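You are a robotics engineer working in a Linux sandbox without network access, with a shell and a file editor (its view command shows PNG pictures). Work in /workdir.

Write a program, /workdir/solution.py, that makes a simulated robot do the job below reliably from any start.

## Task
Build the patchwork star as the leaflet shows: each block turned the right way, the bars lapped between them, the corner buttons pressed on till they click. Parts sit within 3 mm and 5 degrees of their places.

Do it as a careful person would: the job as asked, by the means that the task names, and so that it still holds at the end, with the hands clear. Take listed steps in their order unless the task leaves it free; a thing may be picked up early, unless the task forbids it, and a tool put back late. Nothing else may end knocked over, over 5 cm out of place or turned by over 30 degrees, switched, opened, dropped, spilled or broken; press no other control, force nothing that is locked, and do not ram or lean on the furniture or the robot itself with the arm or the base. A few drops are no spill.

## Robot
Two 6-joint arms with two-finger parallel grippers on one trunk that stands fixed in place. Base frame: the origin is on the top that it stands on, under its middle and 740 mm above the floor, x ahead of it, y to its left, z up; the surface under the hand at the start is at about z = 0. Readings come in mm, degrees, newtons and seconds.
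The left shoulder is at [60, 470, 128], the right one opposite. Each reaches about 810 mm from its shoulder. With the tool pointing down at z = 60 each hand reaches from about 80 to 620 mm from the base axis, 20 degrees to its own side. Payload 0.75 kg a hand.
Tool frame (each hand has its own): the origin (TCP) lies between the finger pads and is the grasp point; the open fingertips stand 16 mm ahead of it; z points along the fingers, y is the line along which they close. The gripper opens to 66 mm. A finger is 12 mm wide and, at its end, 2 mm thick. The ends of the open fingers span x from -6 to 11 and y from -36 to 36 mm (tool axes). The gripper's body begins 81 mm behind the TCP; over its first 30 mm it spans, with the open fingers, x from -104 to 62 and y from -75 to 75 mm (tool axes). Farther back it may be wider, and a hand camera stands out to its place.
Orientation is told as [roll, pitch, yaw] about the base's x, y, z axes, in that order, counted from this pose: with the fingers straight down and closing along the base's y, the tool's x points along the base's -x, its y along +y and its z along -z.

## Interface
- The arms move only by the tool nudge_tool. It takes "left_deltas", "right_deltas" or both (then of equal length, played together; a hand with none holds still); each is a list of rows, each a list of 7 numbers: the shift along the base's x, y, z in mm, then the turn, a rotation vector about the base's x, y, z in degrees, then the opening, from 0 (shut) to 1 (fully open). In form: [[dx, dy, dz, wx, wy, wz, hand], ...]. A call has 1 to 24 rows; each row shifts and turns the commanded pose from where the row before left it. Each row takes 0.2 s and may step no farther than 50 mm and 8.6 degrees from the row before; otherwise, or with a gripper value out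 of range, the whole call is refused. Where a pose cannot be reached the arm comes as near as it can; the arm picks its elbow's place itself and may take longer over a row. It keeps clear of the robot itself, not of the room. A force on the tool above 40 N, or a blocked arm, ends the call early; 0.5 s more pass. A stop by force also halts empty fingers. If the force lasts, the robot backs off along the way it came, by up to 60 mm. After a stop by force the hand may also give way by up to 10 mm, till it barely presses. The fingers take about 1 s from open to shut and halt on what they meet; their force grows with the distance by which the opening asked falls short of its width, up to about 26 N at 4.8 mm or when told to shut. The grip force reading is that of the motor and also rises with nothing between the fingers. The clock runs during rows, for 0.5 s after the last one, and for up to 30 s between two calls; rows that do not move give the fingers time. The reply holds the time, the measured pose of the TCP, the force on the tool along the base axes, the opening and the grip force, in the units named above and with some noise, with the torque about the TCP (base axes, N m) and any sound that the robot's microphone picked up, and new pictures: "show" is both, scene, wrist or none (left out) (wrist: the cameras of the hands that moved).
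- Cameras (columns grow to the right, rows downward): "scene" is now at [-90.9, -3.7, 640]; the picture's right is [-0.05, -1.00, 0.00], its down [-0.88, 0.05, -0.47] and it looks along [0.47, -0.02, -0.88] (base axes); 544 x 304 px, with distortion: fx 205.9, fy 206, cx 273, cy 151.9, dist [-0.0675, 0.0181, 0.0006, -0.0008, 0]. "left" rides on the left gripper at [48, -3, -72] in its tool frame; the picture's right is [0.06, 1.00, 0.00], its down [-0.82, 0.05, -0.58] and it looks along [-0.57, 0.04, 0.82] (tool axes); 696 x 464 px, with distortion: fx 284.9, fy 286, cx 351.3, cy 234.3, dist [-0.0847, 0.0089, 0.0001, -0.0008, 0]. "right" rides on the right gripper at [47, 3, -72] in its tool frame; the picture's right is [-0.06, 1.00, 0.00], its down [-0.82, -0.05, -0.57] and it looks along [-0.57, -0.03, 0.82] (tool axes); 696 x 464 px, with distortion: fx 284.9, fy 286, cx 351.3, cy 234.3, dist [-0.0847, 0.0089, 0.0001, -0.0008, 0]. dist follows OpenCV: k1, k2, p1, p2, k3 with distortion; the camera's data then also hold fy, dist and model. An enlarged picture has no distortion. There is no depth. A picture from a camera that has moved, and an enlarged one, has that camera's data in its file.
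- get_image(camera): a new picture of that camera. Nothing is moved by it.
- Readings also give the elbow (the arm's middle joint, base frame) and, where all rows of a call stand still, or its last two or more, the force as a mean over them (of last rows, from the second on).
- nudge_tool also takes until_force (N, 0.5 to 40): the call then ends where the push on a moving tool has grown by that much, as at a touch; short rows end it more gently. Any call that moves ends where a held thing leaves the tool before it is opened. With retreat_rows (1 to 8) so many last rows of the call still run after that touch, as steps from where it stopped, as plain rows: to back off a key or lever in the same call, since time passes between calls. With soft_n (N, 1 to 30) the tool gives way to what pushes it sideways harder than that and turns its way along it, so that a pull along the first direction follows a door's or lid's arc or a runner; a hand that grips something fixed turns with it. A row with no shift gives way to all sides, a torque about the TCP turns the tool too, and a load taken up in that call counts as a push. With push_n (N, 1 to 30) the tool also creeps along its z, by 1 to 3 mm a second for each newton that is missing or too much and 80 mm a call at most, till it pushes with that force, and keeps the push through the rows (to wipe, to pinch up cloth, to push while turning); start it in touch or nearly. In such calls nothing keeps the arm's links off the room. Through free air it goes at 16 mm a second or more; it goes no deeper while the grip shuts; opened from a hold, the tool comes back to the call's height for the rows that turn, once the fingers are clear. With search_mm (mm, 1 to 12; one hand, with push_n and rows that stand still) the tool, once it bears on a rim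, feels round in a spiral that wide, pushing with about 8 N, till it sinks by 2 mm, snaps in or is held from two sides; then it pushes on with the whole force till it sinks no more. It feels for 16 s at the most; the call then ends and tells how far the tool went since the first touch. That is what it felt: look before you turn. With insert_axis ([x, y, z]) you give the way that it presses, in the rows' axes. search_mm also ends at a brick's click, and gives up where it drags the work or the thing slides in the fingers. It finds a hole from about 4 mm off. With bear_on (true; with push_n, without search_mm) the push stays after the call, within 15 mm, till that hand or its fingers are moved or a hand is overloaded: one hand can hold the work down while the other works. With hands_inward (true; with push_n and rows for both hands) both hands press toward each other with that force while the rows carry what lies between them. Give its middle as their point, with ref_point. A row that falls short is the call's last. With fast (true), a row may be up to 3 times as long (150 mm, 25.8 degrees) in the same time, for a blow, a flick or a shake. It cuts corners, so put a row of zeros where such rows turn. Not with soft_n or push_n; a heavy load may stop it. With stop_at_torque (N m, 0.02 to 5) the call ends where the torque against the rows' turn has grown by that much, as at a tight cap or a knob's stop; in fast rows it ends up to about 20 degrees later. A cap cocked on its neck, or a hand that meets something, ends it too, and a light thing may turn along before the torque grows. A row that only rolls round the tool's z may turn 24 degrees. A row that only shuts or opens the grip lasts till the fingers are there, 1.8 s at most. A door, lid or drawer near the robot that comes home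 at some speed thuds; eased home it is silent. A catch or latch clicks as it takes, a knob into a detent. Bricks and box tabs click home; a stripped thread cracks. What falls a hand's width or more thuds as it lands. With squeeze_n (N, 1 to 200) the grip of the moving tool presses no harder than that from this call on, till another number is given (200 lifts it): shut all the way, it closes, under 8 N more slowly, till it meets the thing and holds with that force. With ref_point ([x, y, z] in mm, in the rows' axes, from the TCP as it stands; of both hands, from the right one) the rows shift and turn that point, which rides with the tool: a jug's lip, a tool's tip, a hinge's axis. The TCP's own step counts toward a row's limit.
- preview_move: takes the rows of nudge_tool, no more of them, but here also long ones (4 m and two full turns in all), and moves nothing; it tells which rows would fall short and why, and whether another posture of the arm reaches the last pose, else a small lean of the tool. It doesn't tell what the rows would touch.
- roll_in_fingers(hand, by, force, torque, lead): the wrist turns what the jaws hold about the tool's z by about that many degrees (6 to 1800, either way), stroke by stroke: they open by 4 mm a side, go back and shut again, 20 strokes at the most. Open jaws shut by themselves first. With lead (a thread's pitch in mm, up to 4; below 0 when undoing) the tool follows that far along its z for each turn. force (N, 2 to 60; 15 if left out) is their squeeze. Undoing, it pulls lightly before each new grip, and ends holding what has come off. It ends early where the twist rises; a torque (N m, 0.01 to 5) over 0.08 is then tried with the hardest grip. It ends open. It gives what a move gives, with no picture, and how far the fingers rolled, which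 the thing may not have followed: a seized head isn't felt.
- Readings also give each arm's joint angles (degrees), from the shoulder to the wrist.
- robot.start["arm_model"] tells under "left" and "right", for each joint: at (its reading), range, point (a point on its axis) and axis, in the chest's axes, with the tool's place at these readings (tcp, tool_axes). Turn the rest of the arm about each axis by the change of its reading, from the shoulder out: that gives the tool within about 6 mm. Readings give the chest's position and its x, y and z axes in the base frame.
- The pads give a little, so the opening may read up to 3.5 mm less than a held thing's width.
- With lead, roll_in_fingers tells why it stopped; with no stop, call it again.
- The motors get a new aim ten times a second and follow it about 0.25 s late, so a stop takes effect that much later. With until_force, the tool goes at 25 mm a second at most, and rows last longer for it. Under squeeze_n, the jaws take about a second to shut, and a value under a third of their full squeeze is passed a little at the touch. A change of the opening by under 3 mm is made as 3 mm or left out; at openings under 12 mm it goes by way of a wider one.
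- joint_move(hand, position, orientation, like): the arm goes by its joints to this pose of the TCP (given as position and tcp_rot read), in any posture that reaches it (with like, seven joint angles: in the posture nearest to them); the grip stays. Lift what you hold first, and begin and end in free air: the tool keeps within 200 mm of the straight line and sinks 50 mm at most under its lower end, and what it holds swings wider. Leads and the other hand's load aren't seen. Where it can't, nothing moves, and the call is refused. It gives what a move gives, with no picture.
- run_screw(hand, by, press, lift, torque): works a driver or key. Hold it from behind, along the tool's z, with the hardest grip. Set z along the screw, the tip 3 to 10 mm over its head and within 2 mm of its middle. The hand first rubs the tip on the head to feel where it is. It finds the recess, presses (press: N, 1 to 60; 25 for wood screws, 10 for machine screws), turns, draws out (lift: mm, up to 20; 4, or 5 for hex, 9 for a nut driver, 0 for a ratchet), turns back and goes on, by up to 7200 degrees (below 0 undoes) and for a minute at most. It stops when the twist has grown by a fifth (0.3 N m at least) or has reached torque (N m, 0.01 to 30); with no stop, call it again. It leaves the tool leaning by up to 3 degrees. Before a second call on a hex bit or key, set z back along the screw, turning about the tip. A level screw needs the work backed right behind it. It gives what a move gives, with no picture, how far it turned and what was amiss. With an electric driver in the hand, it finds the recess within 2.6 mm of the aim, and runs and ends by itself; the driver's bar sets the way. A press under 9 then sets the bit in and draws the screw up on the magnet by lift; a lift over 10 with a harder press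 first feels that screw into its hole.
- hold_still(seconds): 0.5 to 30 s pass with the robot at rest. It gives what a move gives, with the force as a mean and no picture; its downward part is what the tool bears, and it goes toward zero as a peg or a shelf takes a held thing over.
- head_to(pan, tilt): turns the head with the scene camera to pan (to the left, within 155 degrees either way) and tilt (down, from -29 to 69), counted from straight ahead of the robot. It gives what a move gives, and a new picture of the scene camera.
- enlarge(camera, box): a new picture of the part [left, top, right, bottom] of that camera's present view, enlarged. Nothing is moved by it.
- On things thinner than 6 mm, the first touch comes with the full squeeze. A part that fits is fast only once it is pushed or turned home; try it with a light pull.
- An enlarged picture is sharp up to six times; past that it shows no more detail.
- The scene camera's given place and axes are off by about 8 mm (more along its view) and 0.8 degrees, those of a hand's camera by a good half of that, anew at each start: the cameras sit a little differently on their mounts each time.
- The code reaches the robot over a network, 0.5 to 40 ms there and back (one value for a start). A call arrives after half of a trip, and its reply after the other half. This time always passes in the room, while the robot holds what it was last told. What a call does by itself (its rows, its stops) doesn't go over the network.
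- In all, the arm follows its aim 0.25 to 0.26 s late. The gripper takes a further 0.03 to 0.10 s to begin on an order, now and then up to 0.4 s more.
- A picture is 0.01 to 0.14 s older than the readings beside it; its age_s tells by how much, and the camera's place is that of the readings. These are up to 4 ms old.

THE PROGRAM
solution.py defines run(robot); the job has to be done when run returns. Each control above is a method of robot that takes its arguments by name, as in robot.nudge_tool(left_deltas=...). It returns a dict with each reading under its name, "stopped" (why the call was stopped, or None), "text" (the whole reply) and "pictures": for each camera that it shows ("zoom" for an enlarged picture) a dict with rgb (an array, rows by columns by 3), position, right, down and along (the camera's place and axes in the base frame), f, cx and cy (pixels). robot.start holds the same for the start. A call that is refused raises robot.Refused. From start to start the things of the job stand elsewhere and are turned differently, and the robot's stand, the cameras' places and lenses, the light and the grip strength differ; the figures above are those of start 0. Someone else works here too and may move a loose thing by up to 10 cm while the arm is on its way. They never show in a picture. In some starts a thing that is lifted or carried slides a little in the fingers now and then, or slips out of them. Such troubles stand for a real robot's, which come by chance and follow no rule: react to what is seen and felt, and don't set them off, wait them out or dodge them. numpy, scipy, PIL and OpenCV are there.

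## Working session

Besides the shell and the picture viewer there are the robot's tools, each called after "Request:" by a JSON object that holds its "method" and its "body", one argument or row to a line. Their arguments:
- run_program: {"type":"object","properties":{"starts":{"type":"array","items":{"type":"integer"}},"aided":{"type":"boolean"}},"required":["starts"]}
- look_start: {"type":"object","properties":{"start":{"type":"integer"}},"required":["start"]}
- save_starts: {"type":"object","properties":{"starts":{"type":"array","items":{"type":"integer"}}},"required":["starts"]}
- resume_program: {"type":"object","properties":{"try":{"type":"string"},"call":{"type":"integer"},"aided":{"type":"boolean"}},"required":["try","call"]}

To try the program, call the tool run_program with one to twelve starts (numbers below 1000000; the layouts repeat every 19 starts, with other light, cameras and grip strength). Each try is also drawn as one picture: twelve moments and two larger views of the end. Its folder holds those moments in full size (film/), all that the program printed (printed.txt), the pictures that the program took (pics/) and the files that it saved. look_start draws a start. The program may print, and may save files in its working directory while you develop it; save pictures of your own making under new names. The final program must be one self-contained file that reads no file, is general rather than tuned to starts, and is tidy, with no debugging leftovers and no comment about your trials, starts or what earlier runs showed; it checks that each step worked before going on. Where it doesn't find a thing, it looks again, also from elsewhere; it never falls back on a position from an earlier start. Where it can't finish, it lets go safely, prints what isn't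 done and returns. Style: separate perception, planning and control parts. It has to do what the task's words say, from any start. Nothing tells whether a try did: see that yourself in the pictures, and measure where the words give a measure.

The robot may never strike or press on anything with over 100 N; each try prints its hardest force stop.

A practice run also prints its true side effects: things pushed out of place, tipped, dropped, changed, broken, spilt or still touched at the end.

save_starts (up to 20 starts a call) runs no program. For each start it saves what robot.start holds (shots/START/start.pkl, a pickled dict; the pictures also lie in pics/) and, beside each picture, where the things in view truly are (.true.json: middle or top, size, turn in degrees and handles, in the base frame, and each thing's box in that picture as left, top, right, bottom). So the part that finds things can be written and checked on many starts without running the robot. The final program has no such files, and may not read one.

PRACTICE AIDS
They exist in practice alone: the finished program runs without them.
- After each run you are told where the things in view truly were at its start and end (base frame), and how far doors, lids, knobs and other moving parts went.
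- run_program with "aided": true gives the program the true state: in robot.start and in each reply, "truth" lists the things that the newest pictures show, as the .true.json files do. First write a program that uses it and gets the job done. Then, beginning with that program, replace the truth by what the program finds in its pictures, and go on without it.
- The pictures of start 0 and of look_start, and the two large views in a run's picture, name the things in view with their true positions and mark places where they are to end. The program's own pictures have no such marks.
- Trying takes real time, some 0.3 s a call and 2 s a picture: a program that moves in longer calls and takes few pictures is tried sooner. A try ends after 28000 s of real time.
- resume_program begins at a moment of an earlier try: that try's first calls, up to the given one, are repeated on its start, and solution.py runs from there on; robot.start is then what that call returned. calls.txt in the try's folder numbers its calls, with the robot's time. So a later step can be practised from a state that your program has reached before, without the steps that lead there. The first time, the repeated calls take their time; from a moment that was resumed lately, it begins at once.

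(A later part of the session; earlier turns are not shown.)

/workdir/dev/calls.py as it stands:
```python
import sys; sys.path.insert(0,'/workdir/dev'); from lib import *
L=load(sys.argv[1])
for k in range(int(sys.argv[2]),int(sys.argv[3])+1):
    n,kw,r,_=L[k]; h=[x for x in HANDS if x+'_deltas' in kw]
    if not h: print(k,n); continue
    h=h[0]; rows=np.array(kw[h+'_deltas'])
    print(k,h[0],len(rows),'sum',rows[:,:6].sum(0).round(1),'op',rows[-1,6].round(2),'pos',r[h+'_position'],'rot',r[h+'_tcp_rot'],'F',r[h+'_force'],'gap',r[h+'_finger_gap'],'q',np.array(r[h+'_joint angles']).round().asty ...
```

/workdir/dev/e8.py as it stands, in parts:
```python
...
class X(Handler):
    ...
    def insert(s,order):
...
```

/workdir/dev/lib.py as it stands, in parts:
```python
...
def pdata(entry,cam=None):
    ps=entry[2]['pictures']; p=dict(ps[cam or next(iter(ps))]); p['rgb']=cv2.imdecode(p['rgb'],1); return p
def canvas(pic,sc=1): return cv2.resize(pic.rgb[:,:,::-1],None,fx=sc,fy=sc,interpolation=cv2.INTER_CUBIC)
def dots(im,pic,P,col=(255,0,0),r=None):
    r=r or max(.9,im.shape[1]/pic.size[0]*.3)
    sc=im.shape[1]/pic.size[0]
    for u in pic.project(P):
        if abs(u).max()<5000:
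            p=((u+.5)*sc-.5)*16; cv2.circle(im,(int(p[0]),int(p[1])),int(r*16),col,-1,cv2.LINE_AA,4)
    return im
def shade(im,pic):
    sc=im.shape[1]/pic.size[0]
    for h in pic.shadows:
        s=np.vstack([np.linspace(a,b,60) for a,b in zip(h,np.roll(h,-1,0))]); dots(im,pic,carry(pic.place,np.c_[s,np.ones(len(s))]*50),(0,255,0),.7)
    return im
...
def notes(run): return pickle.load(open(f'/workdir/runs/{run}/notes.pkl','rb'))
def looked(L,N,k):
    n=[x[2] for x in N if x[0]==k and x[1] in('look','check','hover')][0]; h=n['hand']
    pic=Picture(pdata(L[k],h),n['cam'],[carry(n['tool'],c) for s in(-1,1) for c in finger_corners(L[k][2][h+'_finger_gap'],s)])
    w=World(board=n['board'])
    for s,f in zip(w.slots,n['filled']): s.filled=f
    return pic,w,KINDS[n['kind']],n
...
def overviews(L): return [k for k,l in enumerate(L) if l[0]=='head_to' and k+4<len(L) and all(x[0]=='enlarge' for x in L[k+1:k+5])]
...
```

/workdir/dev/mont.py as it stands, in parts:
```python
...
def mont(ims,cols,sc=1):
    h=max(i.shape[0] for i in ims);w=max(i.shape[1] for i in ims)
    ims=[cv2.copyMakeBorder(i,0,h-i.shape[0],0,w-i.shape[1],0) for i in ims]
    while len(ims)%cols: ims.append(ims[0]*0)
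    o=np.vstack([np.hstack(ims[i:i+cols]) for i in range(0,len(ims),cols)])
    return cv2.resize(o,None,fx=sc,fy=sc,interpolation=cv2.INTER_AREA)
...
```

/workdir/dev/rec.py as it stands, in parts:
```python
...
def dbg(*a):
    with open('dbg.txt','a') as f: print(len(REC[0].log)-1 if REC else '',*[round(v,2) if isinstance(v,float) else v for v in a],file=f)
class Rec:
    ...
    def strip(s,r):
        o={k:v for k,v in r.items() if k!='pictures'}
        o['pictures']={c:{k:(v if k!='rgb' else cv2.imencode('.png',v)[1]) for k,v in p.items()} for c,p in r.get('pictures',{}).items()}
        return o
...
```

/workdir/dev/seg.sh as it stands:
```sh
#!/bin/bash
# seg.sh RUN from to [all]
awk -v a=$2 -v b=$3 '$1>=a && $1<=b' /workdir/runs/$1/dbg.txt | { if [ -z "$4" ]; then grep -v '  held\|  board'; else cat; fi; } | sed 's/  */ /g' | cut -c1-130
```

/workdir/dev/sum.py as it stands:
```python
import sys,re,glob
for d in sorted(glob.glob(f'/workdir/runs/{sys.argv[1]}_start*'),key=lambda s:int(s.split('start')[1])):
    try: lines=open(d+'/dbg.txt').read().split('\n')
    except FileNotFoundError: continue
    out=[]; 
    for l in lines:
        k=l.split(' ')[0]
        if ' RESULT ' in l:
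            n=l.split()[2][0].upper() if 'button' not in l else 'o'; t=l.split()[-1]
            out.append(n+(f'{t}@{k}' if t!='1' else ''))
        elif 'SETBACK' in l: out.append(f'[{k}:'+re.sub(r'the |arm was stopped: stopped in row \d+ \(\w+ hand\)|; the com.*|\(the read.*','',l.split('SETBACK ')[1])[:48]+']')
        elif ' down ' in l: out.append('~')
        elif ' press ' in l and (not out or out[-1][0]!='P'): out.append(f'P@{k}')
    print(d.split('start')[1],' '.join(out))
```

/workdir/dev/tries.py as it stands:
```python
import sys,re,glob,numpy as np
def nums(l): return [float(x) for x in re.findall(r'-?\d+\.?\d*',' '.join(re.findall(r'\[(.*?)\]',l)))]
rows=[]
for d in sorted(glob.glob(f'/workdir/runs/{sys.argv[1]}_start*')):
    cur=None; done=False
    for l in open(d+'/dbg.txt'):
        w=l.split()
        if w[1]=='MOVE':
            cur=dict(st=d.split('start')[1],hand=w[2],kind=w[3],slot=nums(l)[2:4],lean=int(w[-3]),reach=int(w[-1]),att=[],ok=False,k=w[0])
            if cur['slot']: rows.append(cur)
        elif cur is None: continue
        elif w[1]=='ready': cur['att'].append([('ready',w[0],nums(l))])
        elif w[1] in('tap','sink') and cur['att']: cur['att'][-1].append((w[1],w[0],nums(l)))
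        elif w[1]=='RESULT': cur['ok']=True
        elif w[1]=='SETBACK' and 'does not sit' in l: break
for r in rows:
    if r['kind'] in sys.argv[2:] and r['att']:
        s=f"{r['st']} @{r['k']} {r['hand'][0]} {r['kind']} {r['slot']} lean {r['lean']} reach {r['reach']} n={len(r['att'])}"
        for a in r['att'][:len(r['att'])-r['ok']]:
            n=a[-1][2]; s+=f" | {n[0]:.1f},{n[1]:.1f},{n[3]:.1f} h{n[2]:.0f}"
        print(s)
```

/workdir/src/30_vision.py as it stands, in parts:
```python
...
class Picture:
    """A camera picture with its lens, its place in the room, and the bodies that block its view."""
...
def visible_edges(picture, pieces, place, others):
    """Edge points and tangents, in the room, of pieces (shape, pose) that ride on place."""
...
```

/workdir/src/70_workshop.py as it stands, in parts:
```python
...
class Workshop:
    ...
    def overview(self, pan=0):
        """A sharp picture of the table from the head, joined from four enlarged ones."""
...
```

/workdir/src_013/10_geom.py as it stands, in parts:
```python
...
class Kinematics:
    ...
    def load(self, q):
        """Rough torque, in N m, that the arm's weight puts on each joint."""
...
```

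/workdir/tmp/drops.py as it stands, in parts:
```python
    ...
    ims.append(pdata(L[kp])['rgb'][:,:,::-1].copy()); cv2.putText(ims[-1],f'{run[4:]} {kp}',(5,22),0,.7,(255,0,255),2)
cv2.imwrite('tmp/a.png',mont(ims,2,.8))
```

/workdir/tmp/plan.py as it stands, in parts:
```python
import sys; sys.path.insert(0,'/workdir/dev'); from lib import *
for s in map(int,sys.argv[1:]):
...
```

```bash
cd /workdir && python3 dev/sum.py 014 && ls runs/014_start108/film && cat > tmp/q.py <<'E'
import sys; sys.path.insert(0,'/workdir/dev'); from lib import *
ims=[]
for s,i in ((108,-1),(112,-3),(113,-3),(116,-3),(118,-3),(119,-3)):
    L=load('014_start%d'%s); N=notes('014_start%d'%s); v,w=overview(L,N,overviews(L)[i]); im=u8(canvas(v.picture))[130:480,330:1000].copy(); cv2.putText(im,str(s),(5,25),0,.8,(255,0,255),2); ims.append(im)
cv2.imwrite('tmp/a.png',mont(ims,2,1.1))
E
python3 tmp/q.py
```

```text
108 T R R T [155:yellow block is not where it was] Y T ~ R R2@288 ~ T L L ~ L D D2@518 ~ D ~ D2@641 o2@678 o o o
109 T R T R2@151 Y T R ~ R ~ T L ~ L ~ [403:light bar is not where it was] [420:left : held thing left tool] L D [607:dark bar does not go in] ~ D ~ D ~ [879:dark bar does not go in] ~ D4@978 o [1015:button is not where it was] o o o
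110 T R T R Y R T T ~ R2@300 L2@336 L ~ [387:light bar is not where it was] L D D ~ D2@540 ~ D6@656 o o o o
111 Y T2@107 R ~ T ~ R ~ R ~ T ~ [378:right : force on tool passed its limit at 47 N ] ~ [389:something lies where red block was to be put dow] ~ [401:something lies where red block was to be put dow] [412:right : force on tool passed its limit at 45 N ] ~ [423:something lies where red block was to be put dow] [434:right : force on tool passed its limit at 49 N ] [443:red block sits badly in fingers] [452:red block sits badly in fingers] [463:right : force on tool passed its limit at 50 N ] [472:red block sits badly in fingers] [483:right : force on tool passed its limit at 48 N ] [494:right : force on tool passed its limit at 46 N ] [503:red block sits badly in fingers] [514:right : force on tool passed its limit at 46 N ]
112 T R [98:red block is not where it was] R T Y T2@203 R R ~ T L L ~ L [404:right : held thing left tool]
113 Y T R R ~ T ~ R ~ T [287:red block is not where it was] ~ R [353:left : held thing left tool] T L L L [484:right : held thing left tool] D D D ~ [617:left : held thing left tool]
114 T R R T [152:yellow block is not where it was] Y ~ T ~ R ~ T R2@348 [362:right : held thing left tool] L L L D D D [559:right : held thing left tool] ~ [703:dark bar does not go in] ~ D5@800 o2@836 o o o
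115 T R R T Y T R ~ R ~ T L L L D2@430 D D2@508 ~ D o o o o
116 [62:left : held thing left tool]
117 T T Y ~ T ~ R ~ R ~ R ~ R ~ T L2@407 L3@459 L3@506 D D [688:dark bar does not go in] ~ D D4@812 o o o o
118 T R R T Y T R R ~ T L L L D D ~ D P@470 [499:dark bar does not sit in its place]
119 T R R Y T2@173 T R2@231 R T [303:right : held thing left tool]
00_0s.png
01_35s.png
02_87s.png
03_118s.png
04_192s.png
05_270s.png
06_410s.png
07_570s.png
08_713s.png
09_835s.png
10_1030s.png
11_1130s.png
```

View /workdir/tmp/a.png

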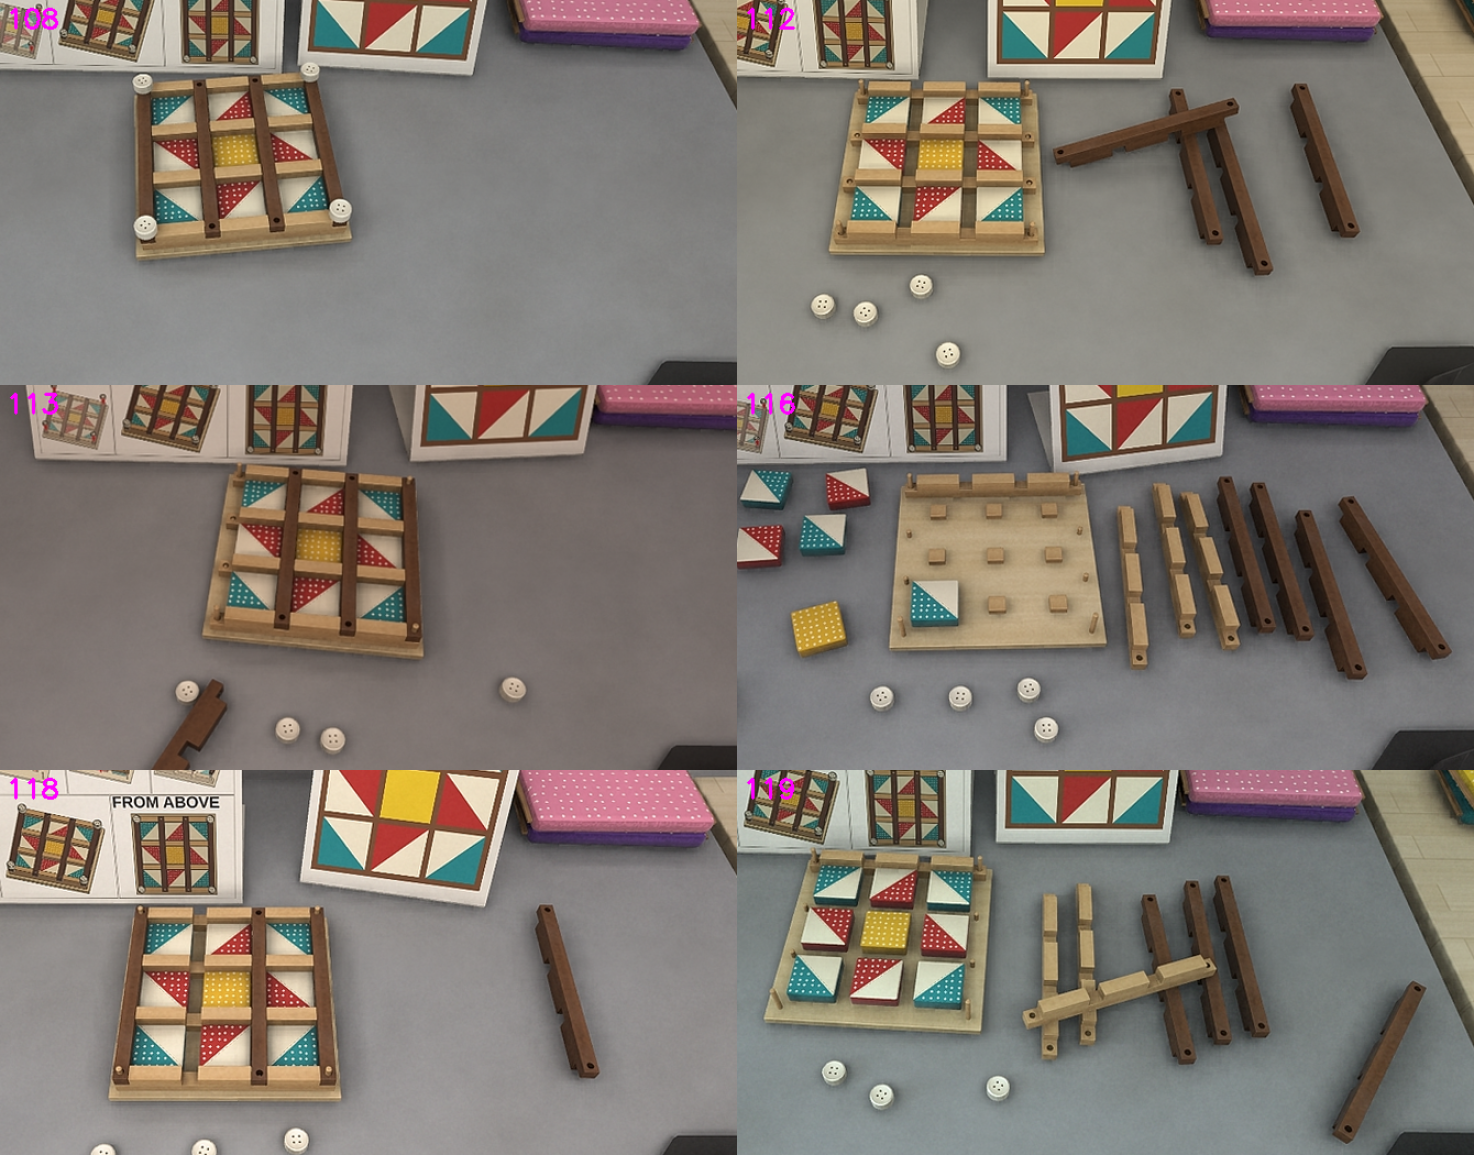

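```bash
cd /workdir && dev/seg.sh 014_start111 355 402 all | cut -c1-110; python3 dev/calls.py 014_start111 372 379 | cut -c1-200; dev/seg.sh 014_start118 462 499 | cut -c1-110
```

```text
356 held 0.83 [-1.52 0.79 2.37 -0.02 -0. -0.12]
356 board 0.91 949 [0.18 0.05 0.08 0.14 0.01 0.03]
356 look [ 1.24 -0.39 16.96 0.21] [-1.6 -0.1 -0.4]
358 ready [-0.4 -1.18 17.1 -0.01] [-4.7 -3.4 13.6]
361 held 0.86 [-0.92 0.49 1.44 0.07 0.02 0.14]
361 board 0.89 904 [ 0.01 0.34 0.45 0.19 0.03 -0.02]
361 look [-0.37 0.55 18.39 -0.07] [ 0.5 -0.2 3.8]
363 ready [-0.52 0.21 18.27 0.35] [-2.3 -4.5 19.9]
366 held 0.88 [-0.05 0. 0.02 0.05 0.01 0.14]
366 board 0.9 887 [ 0.05 -0.14 0.3 0.18 -0.01 -0.01]
366 look [ 1.8 1.26 18.41 -0.19] [-0.8 -1.3 4.8]
368 ready [-1.3 -2.18 18.21 0.12] [-8.3 -7.1 32. ]
371 held 0.79 [ 0.61 -0.31 -0.91 -0.05 -0.02 -0.25]
371 board 0.9 893 [ 0.16 -0.15 0.27 0.14 -0.02 0.03]
371 look [-0.52 -2.47 17.57 0.26] [ 1.1 1. 14. ]
373 ready [-0.64 -2.53 17.28 -0.08] [-4.3 -1.2 33.1]
376 held 0.82 [-2.03 1.04 3.1 0.01 0. 0.14]
376 board 0.91 822 [-0.17 0. 0.32 0.12 0.04 -0.03]
376 look [ 0.02 1.83 20.49 -0.02] [ 1.5 2. 15.3]
378 SETBACK the right arm was stopped: stopped in row 1 (right hand): the force on the tool passed its limit a
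387 held 0.55 [ 0.04 0.02 0.19 0.01 0.05 -0.4 ]
389 down [-2.47 -0.18 11.8 0.02] [-1.7 -9.5 19. ]
389 SETBACK something lies where the red block was to be put down
399 held 0.55 [ 0.49 -0.22 -0.42 0.11 -0.3 0.07]
401 down [-1.9 0.87 11.7 -0.29] [ -0.9 -11.4 26.3]
401 SETBACK something lies where the red block was to be put down
372 r 1 sum [ 0.6 -4.1 -9.4 -1.4  1.5 -0.5] op 0.0 pos [439.7, -101.2, 40.5] rot [3.2, 14.5, 179.5] F [-0.8, -0.1, 18.3] gap 53.2 q [  49   35    0   75  -15   63 -124]  
373 r 1 sum [ -1.7  -5.3 -10.9  -0.6   0.2  -0.3] op 0.0 pos [439.7, -101.1, 40.4] rot [3.3, 14.8, 179.3] F [-4.3, -1.2, 33.1] gap 53.2 q [  49   35    0   75  -15   63 -124]  
374 r 1 sum [ 3.   4.6 27.8  1.6 -0.8  0.2] op 0.0 pos [438.7, -102.6, 40.6] rot [3.4, 14.0, 180.0] F [3.4, 3.5, 8.9] gap 53.2 q [  49   35    0   75  -14   64 -125]  
375 r 1 sum [-6.6 -1.3 -6.2 -0.5 -0.1 -0.3] op 0.0 pos [437.0, -104.1, 40.5] rot [3.2, 14.3, 179.4] F [6.5, 5.1, 11.0] gap 53.2 q [  49   35    0   76  -15   63 -124]  
376 r 1 sum [ 1.4 -0.8 -5.2 -0.3  0.5 -0.1] op 0.0 pos [436.9, -104.1, 40.5] rot [3.2, 14.4, 179.2] F [1.5, 2.0, 15.3] gap 53.2 q [  49   35    0   76  -15   63 -124]   right
377 r 1 sum [  0.3   6.3 -11.9  -0.1   0.2  -0.2] op 0.0 pos [437.5, -103.6, 40.6] rot [3.3, 14.2, 177.9] F [-12.2, -11.2, 27.4] gap 53.2 q [  49   35    0   75  -15   64 -123]  
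378 r 1 sum [ -2.6  -1.6 -13.5  -0.8   0.3   1.6] op 0.0 pos [439.0, -101.5, 40.4] rot [3.2, 15.0, 178.5] F [-1.3, -0.3, 3.1] gap 53.2 q [  49   35    0   76  -15   63 -122]  stopped in row 1 (right h
379 r 7 sum [ 2.   2.2 72.6  2.  -1.7 -0.2] op 0.0 pos [440.3, -100.2, 99.2] rot [2.3, 15.5, 177.9] F [1.1, 0.4, -1.5] gap 53.2 q [  49   32    0   70  -14   71 -124]  
467 bear [402.64 135.18 57.1 ] [ 0.6 -0.1 3.6] 
468 bear [402.77 134.96 56.77] [ 0.2 -0.4 10.1] 
469 bear [402.8 134.85 56.71] [ 0.9 0.1 13.7] 
470 press 2.08 [ 0.7 0.1 12.9] 
477 bear [259.15 136.49 56.39] [-0.4 2.4 9.3] 
478 bear [259.22 136.51 56.24] [-1.1 2.2 12.5] 
479 press 1.25 [-1. 3.2 13.3] 
486 bear [401.73 136.67 57.14] [0.1 1.4 5.1] 
487 bear [401.91 136.34 56.87] [-0.1 0.6 11.9] 
488 bear [401.93 136.37 56.78] [-1.3 1.5 14.2] 
489 press 2.21 [-0.6 1.6 15.3] 
496 bear [259.55 137.63 56.15] [-1.2 5.1 16.3] 
497 press 1.16 [-1.4 4.1 16.4] 
499 SETBACK the dark bar does not sit in its place
```

```bash
cd /workdir && python3 dev/tries.py 014 light dark | grep -v 'n=1$' | cut -c1-210; grep -h ' head ' runs/014_start1{08,09,10,14,15,17}/dbg.txt | awk 'NR%3==0' | sed 's/  */ /g' | cut -c1-70 | paste - - | head -24
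```

```text
108 @470 r dark [35.5, 0.0] lean 10 reach 569 n=2 | 0.8,0.7,-0.1 h11
108 @594 l dark [-35.5, 0.0] lean 10 reach 538 n=2 | 1.0,-1.5,-0.3 h17
109 @489 r dark [35.5, 0.0] lean 10 reach 561 n=8 | -0.8,1.1,0.0 h23 | -0.1,-0.3,0.0 h26 | 2.6,0.0,0.2 h25 | -1.6,-0.6,-0.1 h25 | -0.4,0.1,-0.4 h24 | -0.2,-1.0,-0.0 h23 | 3.6,-0.1,0.0 h12 | -3.1,-0.7,0.0 h26
109 @724 l dark [-106.5, 0.0] lean 22 reach 619 n=8 | -0.8,-0.2,0.0 h19 | 0.1,-0.4,-0.1 h17 | 0.7,0.2,-0.2 h25 | -0.4,-0.3,-0.1 h21 | 0.4,2.3,0.3 h18 | -1.3,-0.5,0.2 h21 | 4.7,0.8,0.2 h23 | -0.1,-0.1,-0.1 h20
109 @901 l dark [-106.5, 0.0] lean 10 reach 606 n=4 | -1.2,-0.6,0.1 h23 | -0.3,0.1,0.1 h16 | 3.4,1.4,-0.3 h23
110 @304 r light [0.0, -106.5] lean 0 reach 535 n=2 | 0.8,1.3,-0.1 h38
110 @499 l dark [-106.5, 0.0] lean 0 reach 412 n=2 | 0.6,-0.3,-0.0 h27
110 @560 l dark [-35.5, 0.0] lean 0 reach 474 n=6 | 0.3,-0.4,0.4 h26 | 0.2,0.4,0.2 h24 | 1.2,1.8,0.2 h23 | -1.0,0.3,0.2 h15 | -1.6,0.6,0.1 h15
114 @582 l dark [-106.5, 0.0] lean 12 reach 493 n=8 | -1.6,1.0,-0.2 h24 | 0.5,-0.7,-0.0 h20 | 2.5,-1.5,0.2 h24 | -1.1,0.5,0.2 h22 | -1.0,0.7,-0.1 h25 | -1.0,0.4,0.1 h20 | 2.6,0.7,-0.3 h23 | -5.9,0.9,0.2 h23
114 @723 l dark [-106.5, 0.0] lean 12 reach 493 n=5 | -0.6,0.6,0.0 h11 | -0.7,0.9,-0.1 h25 | 1.6,0.5,-0.1 h25 | -1.1,0.5,-0.1 h24
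115 @383 r dark [106.5, 0.0] lean 10 reach 472 n=2 | 0.2,-0.2,-0.1 h15
115 @464 r dark [-35.5, 0.0] lean 10 reach 587 n=2 | 0.2,-0.9,0.1 h16
117 @373 r light [0.0, 35.5] lean 10 reach 469 n=2 | 0.6,0.7,-0.0 h11
117 @411 r light [0.0, -35.5] lean 10 reach 526 n=3 | 1.6,0.6,-0.1 h12 | 0.7,0.4,-0.0 h11
117 @463 r light [0.0, -106.5] lean 10 reach 585 n=3 | -0.5,-0.1,-0.0 h35 | 0.1,0.5,-0.0 h34
117 @572 r dark [-35.5, 0.0] lean 10 reach 519 n=8 | -1.1,0.3,-0.1 h25 | -1.4,0.4,-0.1 h24 | 0.6,0.7,-0.2 h23 | -1.5,0.0,0.2 h26 | -0.1,0.8,-0.4 h25 | 0.3,0.6,-0.0 h26 | 3.4,-0.1,0.3 h23 | -1.8,-0.3,0.2 h14
117 @738 r dark [-106.5, 0.0] lean 10 reach 568 n=4 | -0.8,0.6,0.1 h18 | -0.1,-1.2,-0.1 h22 | 1.0,-1.3,0.2 h22
508 head 0.98 0.99 77 [ 0.27 -0.03 0.13 -0.03 0.01 0.02]	631 head 0.96 0.91 70 [-0.05 0.03 -0.02 0.04 -0. -0.03]
518 head 0.87 1.0 235 [ 0.6 -0.39 2.81 -0.18 -1.42 -0.16]	554 head 0.88 0.99 236 [ 0.02 -0.32 2.61 -0.05 -1.5 -0.15]
600 head 0.88 0.98 232 [-0.23 -0.28 2.16 0.01 -1.41 -0.19]	745 head 0.93 0.99 253 [ 0.47 0.13 -0.05 0.26 0.18 0.01]
792 head 0.94 0.99 256 [ 0.47 0.06 0.58 0.1 -0.15 0.01]	847 head 0.91 1.0 258 [-0.48 0.01 -0.54 0.07 -0.02 0.02]
930 head 0.91 0.99 274 [ 0.21 0.13 -0.28 0.3 0.16 0. ]	438 head 0.98 0.99 89 [ 2.7 -0.05 -0.18 0.02 1.05 -0.27]
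530 head 0.97 0.99 143 [ 2.74 0.06 -0.02 0.19 0.82 0.19]	600 head 0.95 0.97 139 [ 0.66 -0.27 -0.84 -0.17 0.65 -0.12]
645 head 0.95 0.95 130 [ 0.23 -0.1 -0.27 0.1 0.16 0.15]	536 head 0.97 1.0 56 [-0.38 0.01 0.21 0.02 -0.01 0.01]
628 head 0.96 0.96 140 [ 0.01 -0.07 0.14 -0.14 -0.09 -0.04]	665 head 0.96 0.96 138 [ 1.27 -0.05 0.19 -0.12 -0. -0.05]
737 head 0.96 0.9 134 [-1.07 0.06 0. 0.12 -0.21 0.02]	775 head 0.95 0.96 134 [-0.9 -0.08 0.06 -0.12 -0.24 -0.02]
419 head 0.96 0.96 71 [-0.13 -0.02 0.08 -0.02 0.05 -0.04]	498 head 0.96 1.0 63 [0.12 0.02 0.16 0.05 0.15 0. ]
556 head 0.91 0.99 253 [1.06 0.03 1.27 0.16 0.22 0.04]	613 head 0.93 1.0 254 [-0.05 -0.06 -0. -0.11 0.12 0.06]
649 head 0.93 1.0 257 [ 0.28 -0.24 0.46 -0.3 0.09 0.09]	725 head 0.92 0.99 269 [ 1.32 0. 0.1 0.03 0.39 -0.02]
788 head 0.93 0.99 269 [ 0.12 0.01 -0.49 -0.08 0.13 -0.05]	
```

```bash
cd /workdir && dev/seg.sh 014_start109 500 532 all | grep -v ' board' | cut -c1-100; cat > tmp/q.py <<'E'
import sys; sys.path.insert(0,'/workdir/dev'); from lib import *
L=load('014_start109'); N=notes('014_start109')
k=517; pic,w,kind,n=looked(L,N,k); h=[x[2] for x in N if x[0]==k+1 and x[1]=='head'][0]
hp=Picture(pdata(L[k+1]),h['cam'],h['outline'])
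a=canvas(pic,2); a=(255*(a/255)**.6).astype(np.uint8)
for T,c in((n['place'],(0,0,255)),(h['place'],(0,255,0))): dots(a,pic,visible_edges(pic,kind.pieces,T,())[0],c,1)
b=shade(canvas(hp,2.5),hp)
for T,c in((n['place'],(0,0,255)),(h['place'],(0,255,0))): dots(b,hp,visible_edges(hp,kind.pieces,T,())[0],c,1)
cv2.imwrite('tmp/a.png',mont([a[150:928,400:1000],b[:,200:1200]],2,1)[:,np.r_[0:600,1000:2000]])
E
python3 tmp/q.py
```

```text
500 held 1.0 [ 0. -0.65 0.42 0.01 -0.1 0.05]
502 held 1.0 [ 0. -0.01 -0.08 0. 0.07 -0. ]
502 look [-1.61 0.35 62.32 0.21] [-2.3 -3.7 -1.7]
505 held 0.99 [ 0. 0.04 0.16 0. -0.11 0.02]
505 look [-0.74 -1.17 39.55 -0.57] [-0.5 -0.8 -1.1]
506 head 0.88 0.98 235 [-0.54 -0.15 0.48 -0.22 -0.19 0.05]
508 ready [-0.27 0.45 29.2 0.32] [-0.2 0.5 0.3]
509 tap [-0.75 1.05 23.29 0.01] [ 0.3 -1.1 0.8]
510 held 1.0 [ 0. 0.28 -2.58 0. 1.32 0.12]
510 look [-0.84 1.3 22.53 0.14] [-0.4 -2.4 0. ]
512 held 1.0 [ 0.01 -0.01 -0.09 0. 0.05 -0. ]
512 look [-0.74 1.07 23.18 -0.13] [-1.4 -1.3 -1.1]
514 held 0.99 [ 0.01 0.02 -0.16 0. 0.11 0.02]
514 look [ 0.19 0.26 32.83 -0.14] [-1.3 -1.2 -1. ]
517 held 0.98 [ 0.01 0.03 -0.06 0. 0.04 0.01]
517 look [-0.8 -0.87 34.68 -0.03] [-1. -0.8 -2.5]
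518 head 0.87 1.0 235 [ 0.6 -0.39 2.81 -0.18 -1.42 -0.16]
520 ready [ 0.09 -0.71 28.99 0.34] [ 2.7 4.7 -0.2]
521 tap [-0.06 -0.29 26.01 0. ] [0.7 0.3 0.2]
522 held 1.0 [ 0. 0.26 -2.48 0. 1.47 0.14]
522 look [-0.24 -0.12 25.36 0.19] [ 1.2 0.5 -0.5]
524 held 1.0 [ 0. 0.01 -0.16 0. 0.1 0.01]
524 look [-0.75 0.05 28.26 0.22] [ 0.3 -0.2 -1.4]
526 held 0.99 [ 0. 0.02 -0.21 0. 0.13 0.01]
526 look [-1.48 0.37 35.9 0.11] [ 1.1 1.2 -0.5]
529 held 0.99 [-0. -0.27 2.34 0.01 -1.44 -0.17]
529 look [ 2.9 0.77 45.81 0.25] [ 0.9 2.1 -0.6]
530 head 0.89 0.98 234 [-0.32 -0.05 0.33 -0.04 -0.29 -0. ]
532 ready [ 1.96 -0.92 31.07 0.07] [-2. -3.9 -0.7]
```

View /workdir/tmp/a.png

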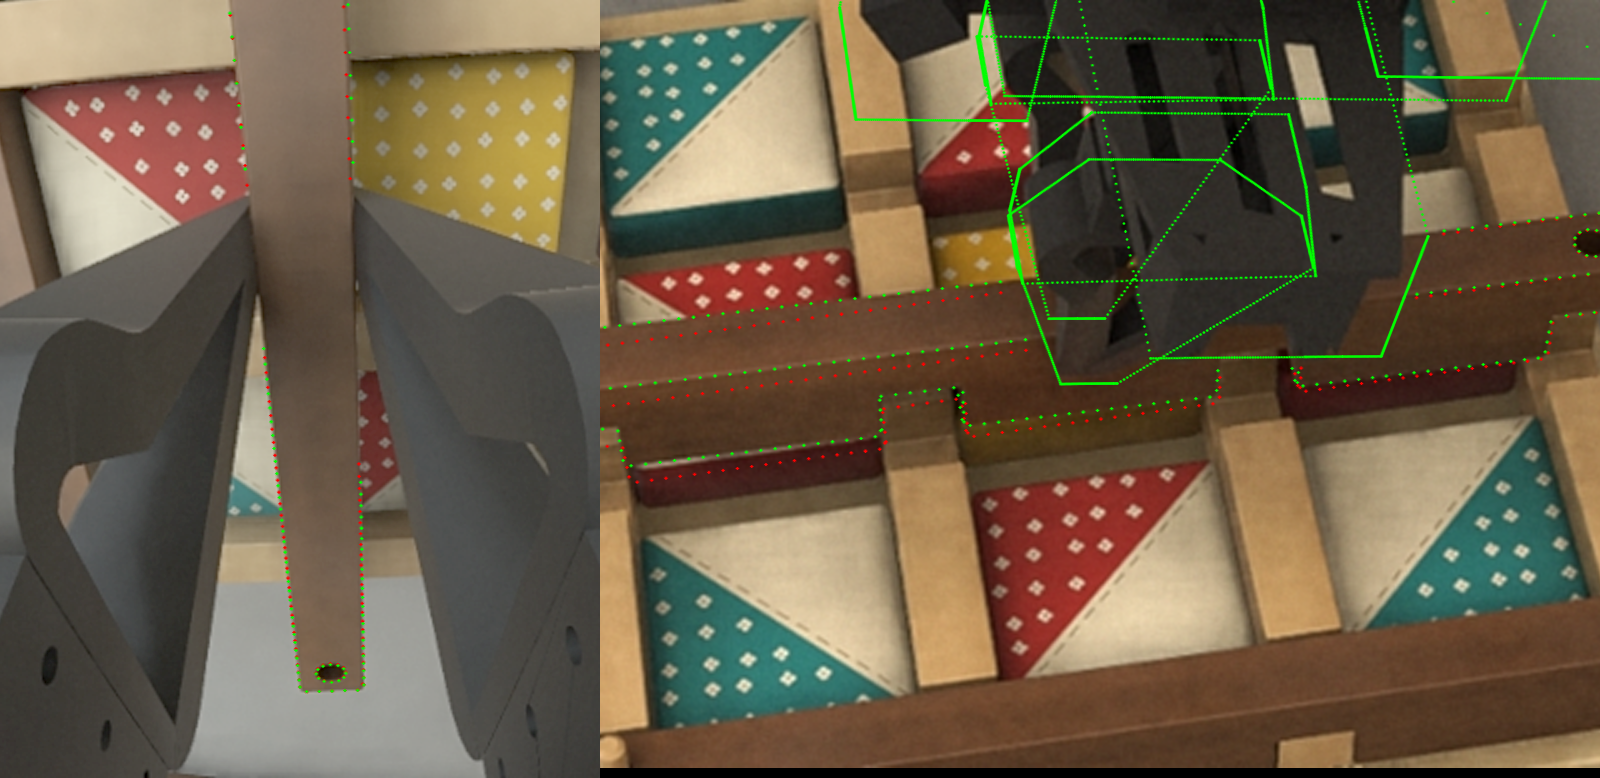

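```bash
cd /workdir && f(){ dev/seg.sh $1 $2 $3 all | grep -v ' board' | cut -c1-90 | sed 's/ \]/]/g;s/\[ /[/g'; echo; }; paste <(f 014_start114 594 632) <(f 014_start109 740 785) | column -t -s$'\t' | head -42; paste <(f 014_start117 385 402) <(f 014_start117 476 494) | column -t -s$'\t'
```

```text
bash: column: command not found
bash: column: command not found
```

```bash
cd /workdir && cat > dev/brief.py <<'E'
import sys,re
run,a,b=sys.argv[1],int(sys.argv[2]),int(sys.argv[3]); out=[]
for l in open(f'/workdir/runs/{run}/dbg.txt'):
    w=l.split()
    if not a<=int(w[0])<=b or w[1]=='board': continue
    g=[[float(x) for x in s.split()] for s in re.findall(r'\[([-\d\s.e+]*)\]',l)]
    f=lambda v:','.join('%.1f'%x for x in v)
    if w[1] in('held',): out.append(f"{w[0]} held {w[2]} {f([g[0][i] for i in(0,2,4)])}")
    elif w[1]=='head': out.append(f"head {w[3]}/{w[4]} {f([g[0][i] for i in(0,2,4)])}")
    elif w[1] in('look','ready','tap','sink','down'): out.append(f"{w[1]} {f(g[0][:3])} F{g[1][2]:.0f}")
    else: out.append(re.sub(r'\s+',' ',l.strip())[:90])
print(' | '.join(out))
E
python3 dev/brief.py 014_start114 588 645; echo;  python3 dev/brief.py 014_start109 735 790; echo; python3 dev/brief.py 014_start117 380 402; echo; python3 dev/brief.py 014_start117 470 500; echo; python3 dev/brief.py 014_start111 340 358
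```

```text
588 hover 1.0 [ 1.71 -0.39 1.85 -0. -0.01 -0.03] | 591 at part [-0.25 -0.07 -0. -0.13 -0.25 -0.24] [-1.1 4.3 -0.2] | 592 gripped 15.0 [-1.2 4.2 0.8] | 594 held 1.0 0.0,-2.5,-0.3 | 596 held 0.91 0.0,-0.1,0.1 | look 1.5,0.2,59.0 F-1 | 599 held 0.95 0.0,-0.0,-0.0 | look 0.3,-1.0,36.4 F-1 | head 0.99/142 2.8,1.3,-0.2 | ready 1.7,-0.5,30.6 F-1 | tap -0.5,1.2,26.9 F1 | tap -1.2,0.7,24.2 F-0 | 605 held 0.96 -0.0,-1.1,0.6 | look -0.1,0.0,26.4 F-0 | tap -1.4,1.0,23.6 F5 | tap -1.6,1.0,23.7 F10 | 608 held 0.96 -0.0,0.1,-0.0 | look -1.4,1.0,23.7 F12 | 610 held 0.98 -0.0,0.1,-0.1 | look -3.0,5.5,34.0 F-1 | 613 held 0.91 -0.0,-0.1,0.1 | look -0.2,0.3,35.1 F-1 | head 0.95/139 -1.3,-0.1,-0.2 | ready 0.2,1.5,29.8 F0 | tap 1.2,0.3,25.7 F2 | 618 held 0.96 -0.0,-0.1,0.1 | look 0.5,1.6,22.9 F1 | tap 0.5,-0.7,20.4 F0 | 620 held 0.94 -0.0,1.2,-0.6 | look 0.4,-0.7,22.6 F1 | 622 held 0.95 -0.0,0.6,-0.3 | look 1.2,-1.7,31.1 F-1 | 624 held 0.95 -0.0,-1.6,0.9 | look 3.8,-2.2,36.9 F-2 | 627 held 0.9 0.0,-0.0,0.1 | look -2.0,0.8,37.8 F-1 | head 0.96/140 0.0,0.1,-0.1 | ready 0.1,1.7,31.2 F-1 | tap 2.2,-2.1,23.2 F6 | 632 held 0.99 -0.0,0.3,-0.4 | look 2.9,-2.1,24.3 F7 | tap 2.5,-1.5,23.9 F13 | 634 held 0.97 0.0,-0.7,0.2 | look 2.2,-1.4,23.1 F12 | 636 held 0.96 -0.0,1.9,-1.1 | look 3.1,-3.1,34.9 F-2 | 639 held 0.95 0.0,-1.7,1.0 | look -4.1,0.7,38.6 F-1 | head 0.98/138 0.2,0.1,-0.0 | ready -0.2,-0.6,28.8 F0 | tap -0.6,-1.4,23.4 F0 | 644 held 0.94 -0.0,-0.3,0.1 | look -0.4,-1.2,23.2 F-0 | tap -1.0,0.3,22.5 F1

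736 held 1.0 0.0,3.2,-0.5 | 740 held 1.0 0.0,-0.0,0.2 | look 0.3,1.8,60.0 F-1 | 744 held 1.0 0.0,0.2,-0.2 | look 1.1,-2.5,37.8 F-1 | head 0.99/253 0.5,-0.1,0.2 | ready 1.8,-1.2,30.3 F-0 | tap -0.4,1.2,24.4 F1 | 749 held 0.99 0.0,0.4,-0.2 | look -0.7,1.0,24.4 F2 | tap -0.8,-0.2,18.6 F0 | 751 held 0.98 -0.0,-1.4,1.0 | look -0.5,-0.3,18.4 F0 | 753 held 1.0 0.0,-0.4,0.3 | look -0.3,-0.5,17.1 F-0 | 755 held 1.0 -0.0,-0.2,0.1 | look -0.1,-0.5,17.8 F-1 | 757 held 0.99 -0.0,1.2,-0.8 | look -0.1,-0.1,21.9 F-2 | 759 held 0.99 0.0,0.1,-0.1 | look -0.0,1.9,29.7 F-2 | 762 held 1.0 -0.0,0.4,-0.2 | look -1.7,-0.0,33.7 F-1 | head 1.0/254 0.0,0.0,-0.1 | ready 1.6,0.4,32.7 F-1 | tap -0.8,-1.0,23.4 F0 | 767 held 1.0 0.0,-0.7,0.6 | look -0.4,-1.2,24.0 F0 | tap 0.0,-0.4,20.6 F1 | tap 0.1,-0.4,17.0 F1 | 770 held 1.0 -0.0,-0.7,1.0 | look 0.1,-0.5,17.6 F0 | 772 held 1.0 0.0,-0.4,0.4 | look 0.3,-0.6,19.4 F-2 | 774 held 0.99 -0.0,1.7,-1.2 | look 0.5,-1.1,25.4 F-1 | 776 held 1.0 -0.0,0.3,-0.1 | look 1.2,-1.8,34.5 F-0 | 779 held 0.99 -0.0,0.8,-0.5 | look -0.2,1.8,35.7 F-0 | head 0.99/254 -0.5,-0.7,0.3 | ready 1.8,0.9,32.3 F-0 | tap 0.7,0.2,24.8 F2 | 784 held 0.98 0.0,-0.2,-1.1 | look 0.4,-0.1,25.6 F3 | 786 held 0.99 0.0,0.1,-0.1 | look 0.6,-2.3,27.7 F-1 | 788 held 0.98 0.0,-0.1,0.1 | look -0.7,-3.1,31.6 F-1

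381 held 0.99 0.0,0.8,-0.1 | 384 held 0.98 -0.3,0.0,-0.0 | look 0.4,1.7,59.4 F-1 | 389 held 0.97 -0.0,-0.0,-0.0 | look -1.0,-0.8,25.7 F-1 | ready -0.2,0.4,20.0 F-1 | tap 0.0,0.5,15.6 F1 | 393 held 0.97 0.0,0.0,-0.0 | look 0.4,0.7,15.1 F0 | tap 0.6,0.7,11.2 F12 | 395 held 0.98 0.0,0.0,-0.0 | look 0.5,0.5,11.2 F11 | 397 held 0.98 0.0,0.0,0.0 | look 3.3,2.0,23.8 F-2 | 400 held 0.98 0.0,0.1,-0.0 | look -0.7,0.0,27.2 F-1 | ready -0.4,0.1,20.7 F0

470 gripped 15.0 [ 0.7 -0.6 4.4] | 472 held 0.99 -0.2,1.2,0.1 | 475 held 0.97 0.3,0.2,0.2 | look 0.2,0.6,60.4 F-0 | 480 held 0.96 -0.0,0.1,0.0 | look -0.1,0.7,43.7 F-1 | ready 0.4,-0.6,40.3 F-1 | tap -0.5,-0.1,35.4 F11 | 484 held 0.97 0.1,-0.1,-0.1 | look -0.3,-0.6,35.8 F11 | 486 held 0.94 0.0,-0.1,-0.0 | look -0.7,-1.0,44.6 F-1 | 489 held 0.98 -0.0,0.0,0.0 | look -1.1,-1.2,44.0 F-1 | ready -0.4,0.7,38.9 F-1 | tap 0.1,0.5,33.6 F-0 | 493 held 0.97 -0.4,0.3,1.3 | look -0.1,0.5,35.6 F-1 | 495 held 0.97 0.1,-0.2,-0.2 | look 0.0,1.1,39.5 F0 | 498 held 0.97 0.0,-0.1,-0.1 | look -0.4,0.9,44.3 F-2 | ready 1.4,-0.2,39.2 F-1

341 at part [-0.43 0.07 0.04 -0.24 0.2 0.28] [ 1.7 4.3 -0.7] | 342 gripped 53.2 [ 0.2 1.9 -0.2] | 344 held 0.94 -1.3,1.3,-0.1 | 347 held 0.93 0.0,0.1,-0.0 | look -1.4,-1.8,58.5 F-1 | 351 held 0.89 -4.2,6.5,-0.0 | look -0.5,3.5,25.0 F-1 | ready -0.1,0.7,14.5 F9 | 356 held 0.83 -1.5,2.4,-0.0 | look 1.2,-0.4,17.0 F-0 | ready -0.4,-1.2,17.1 F14
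```

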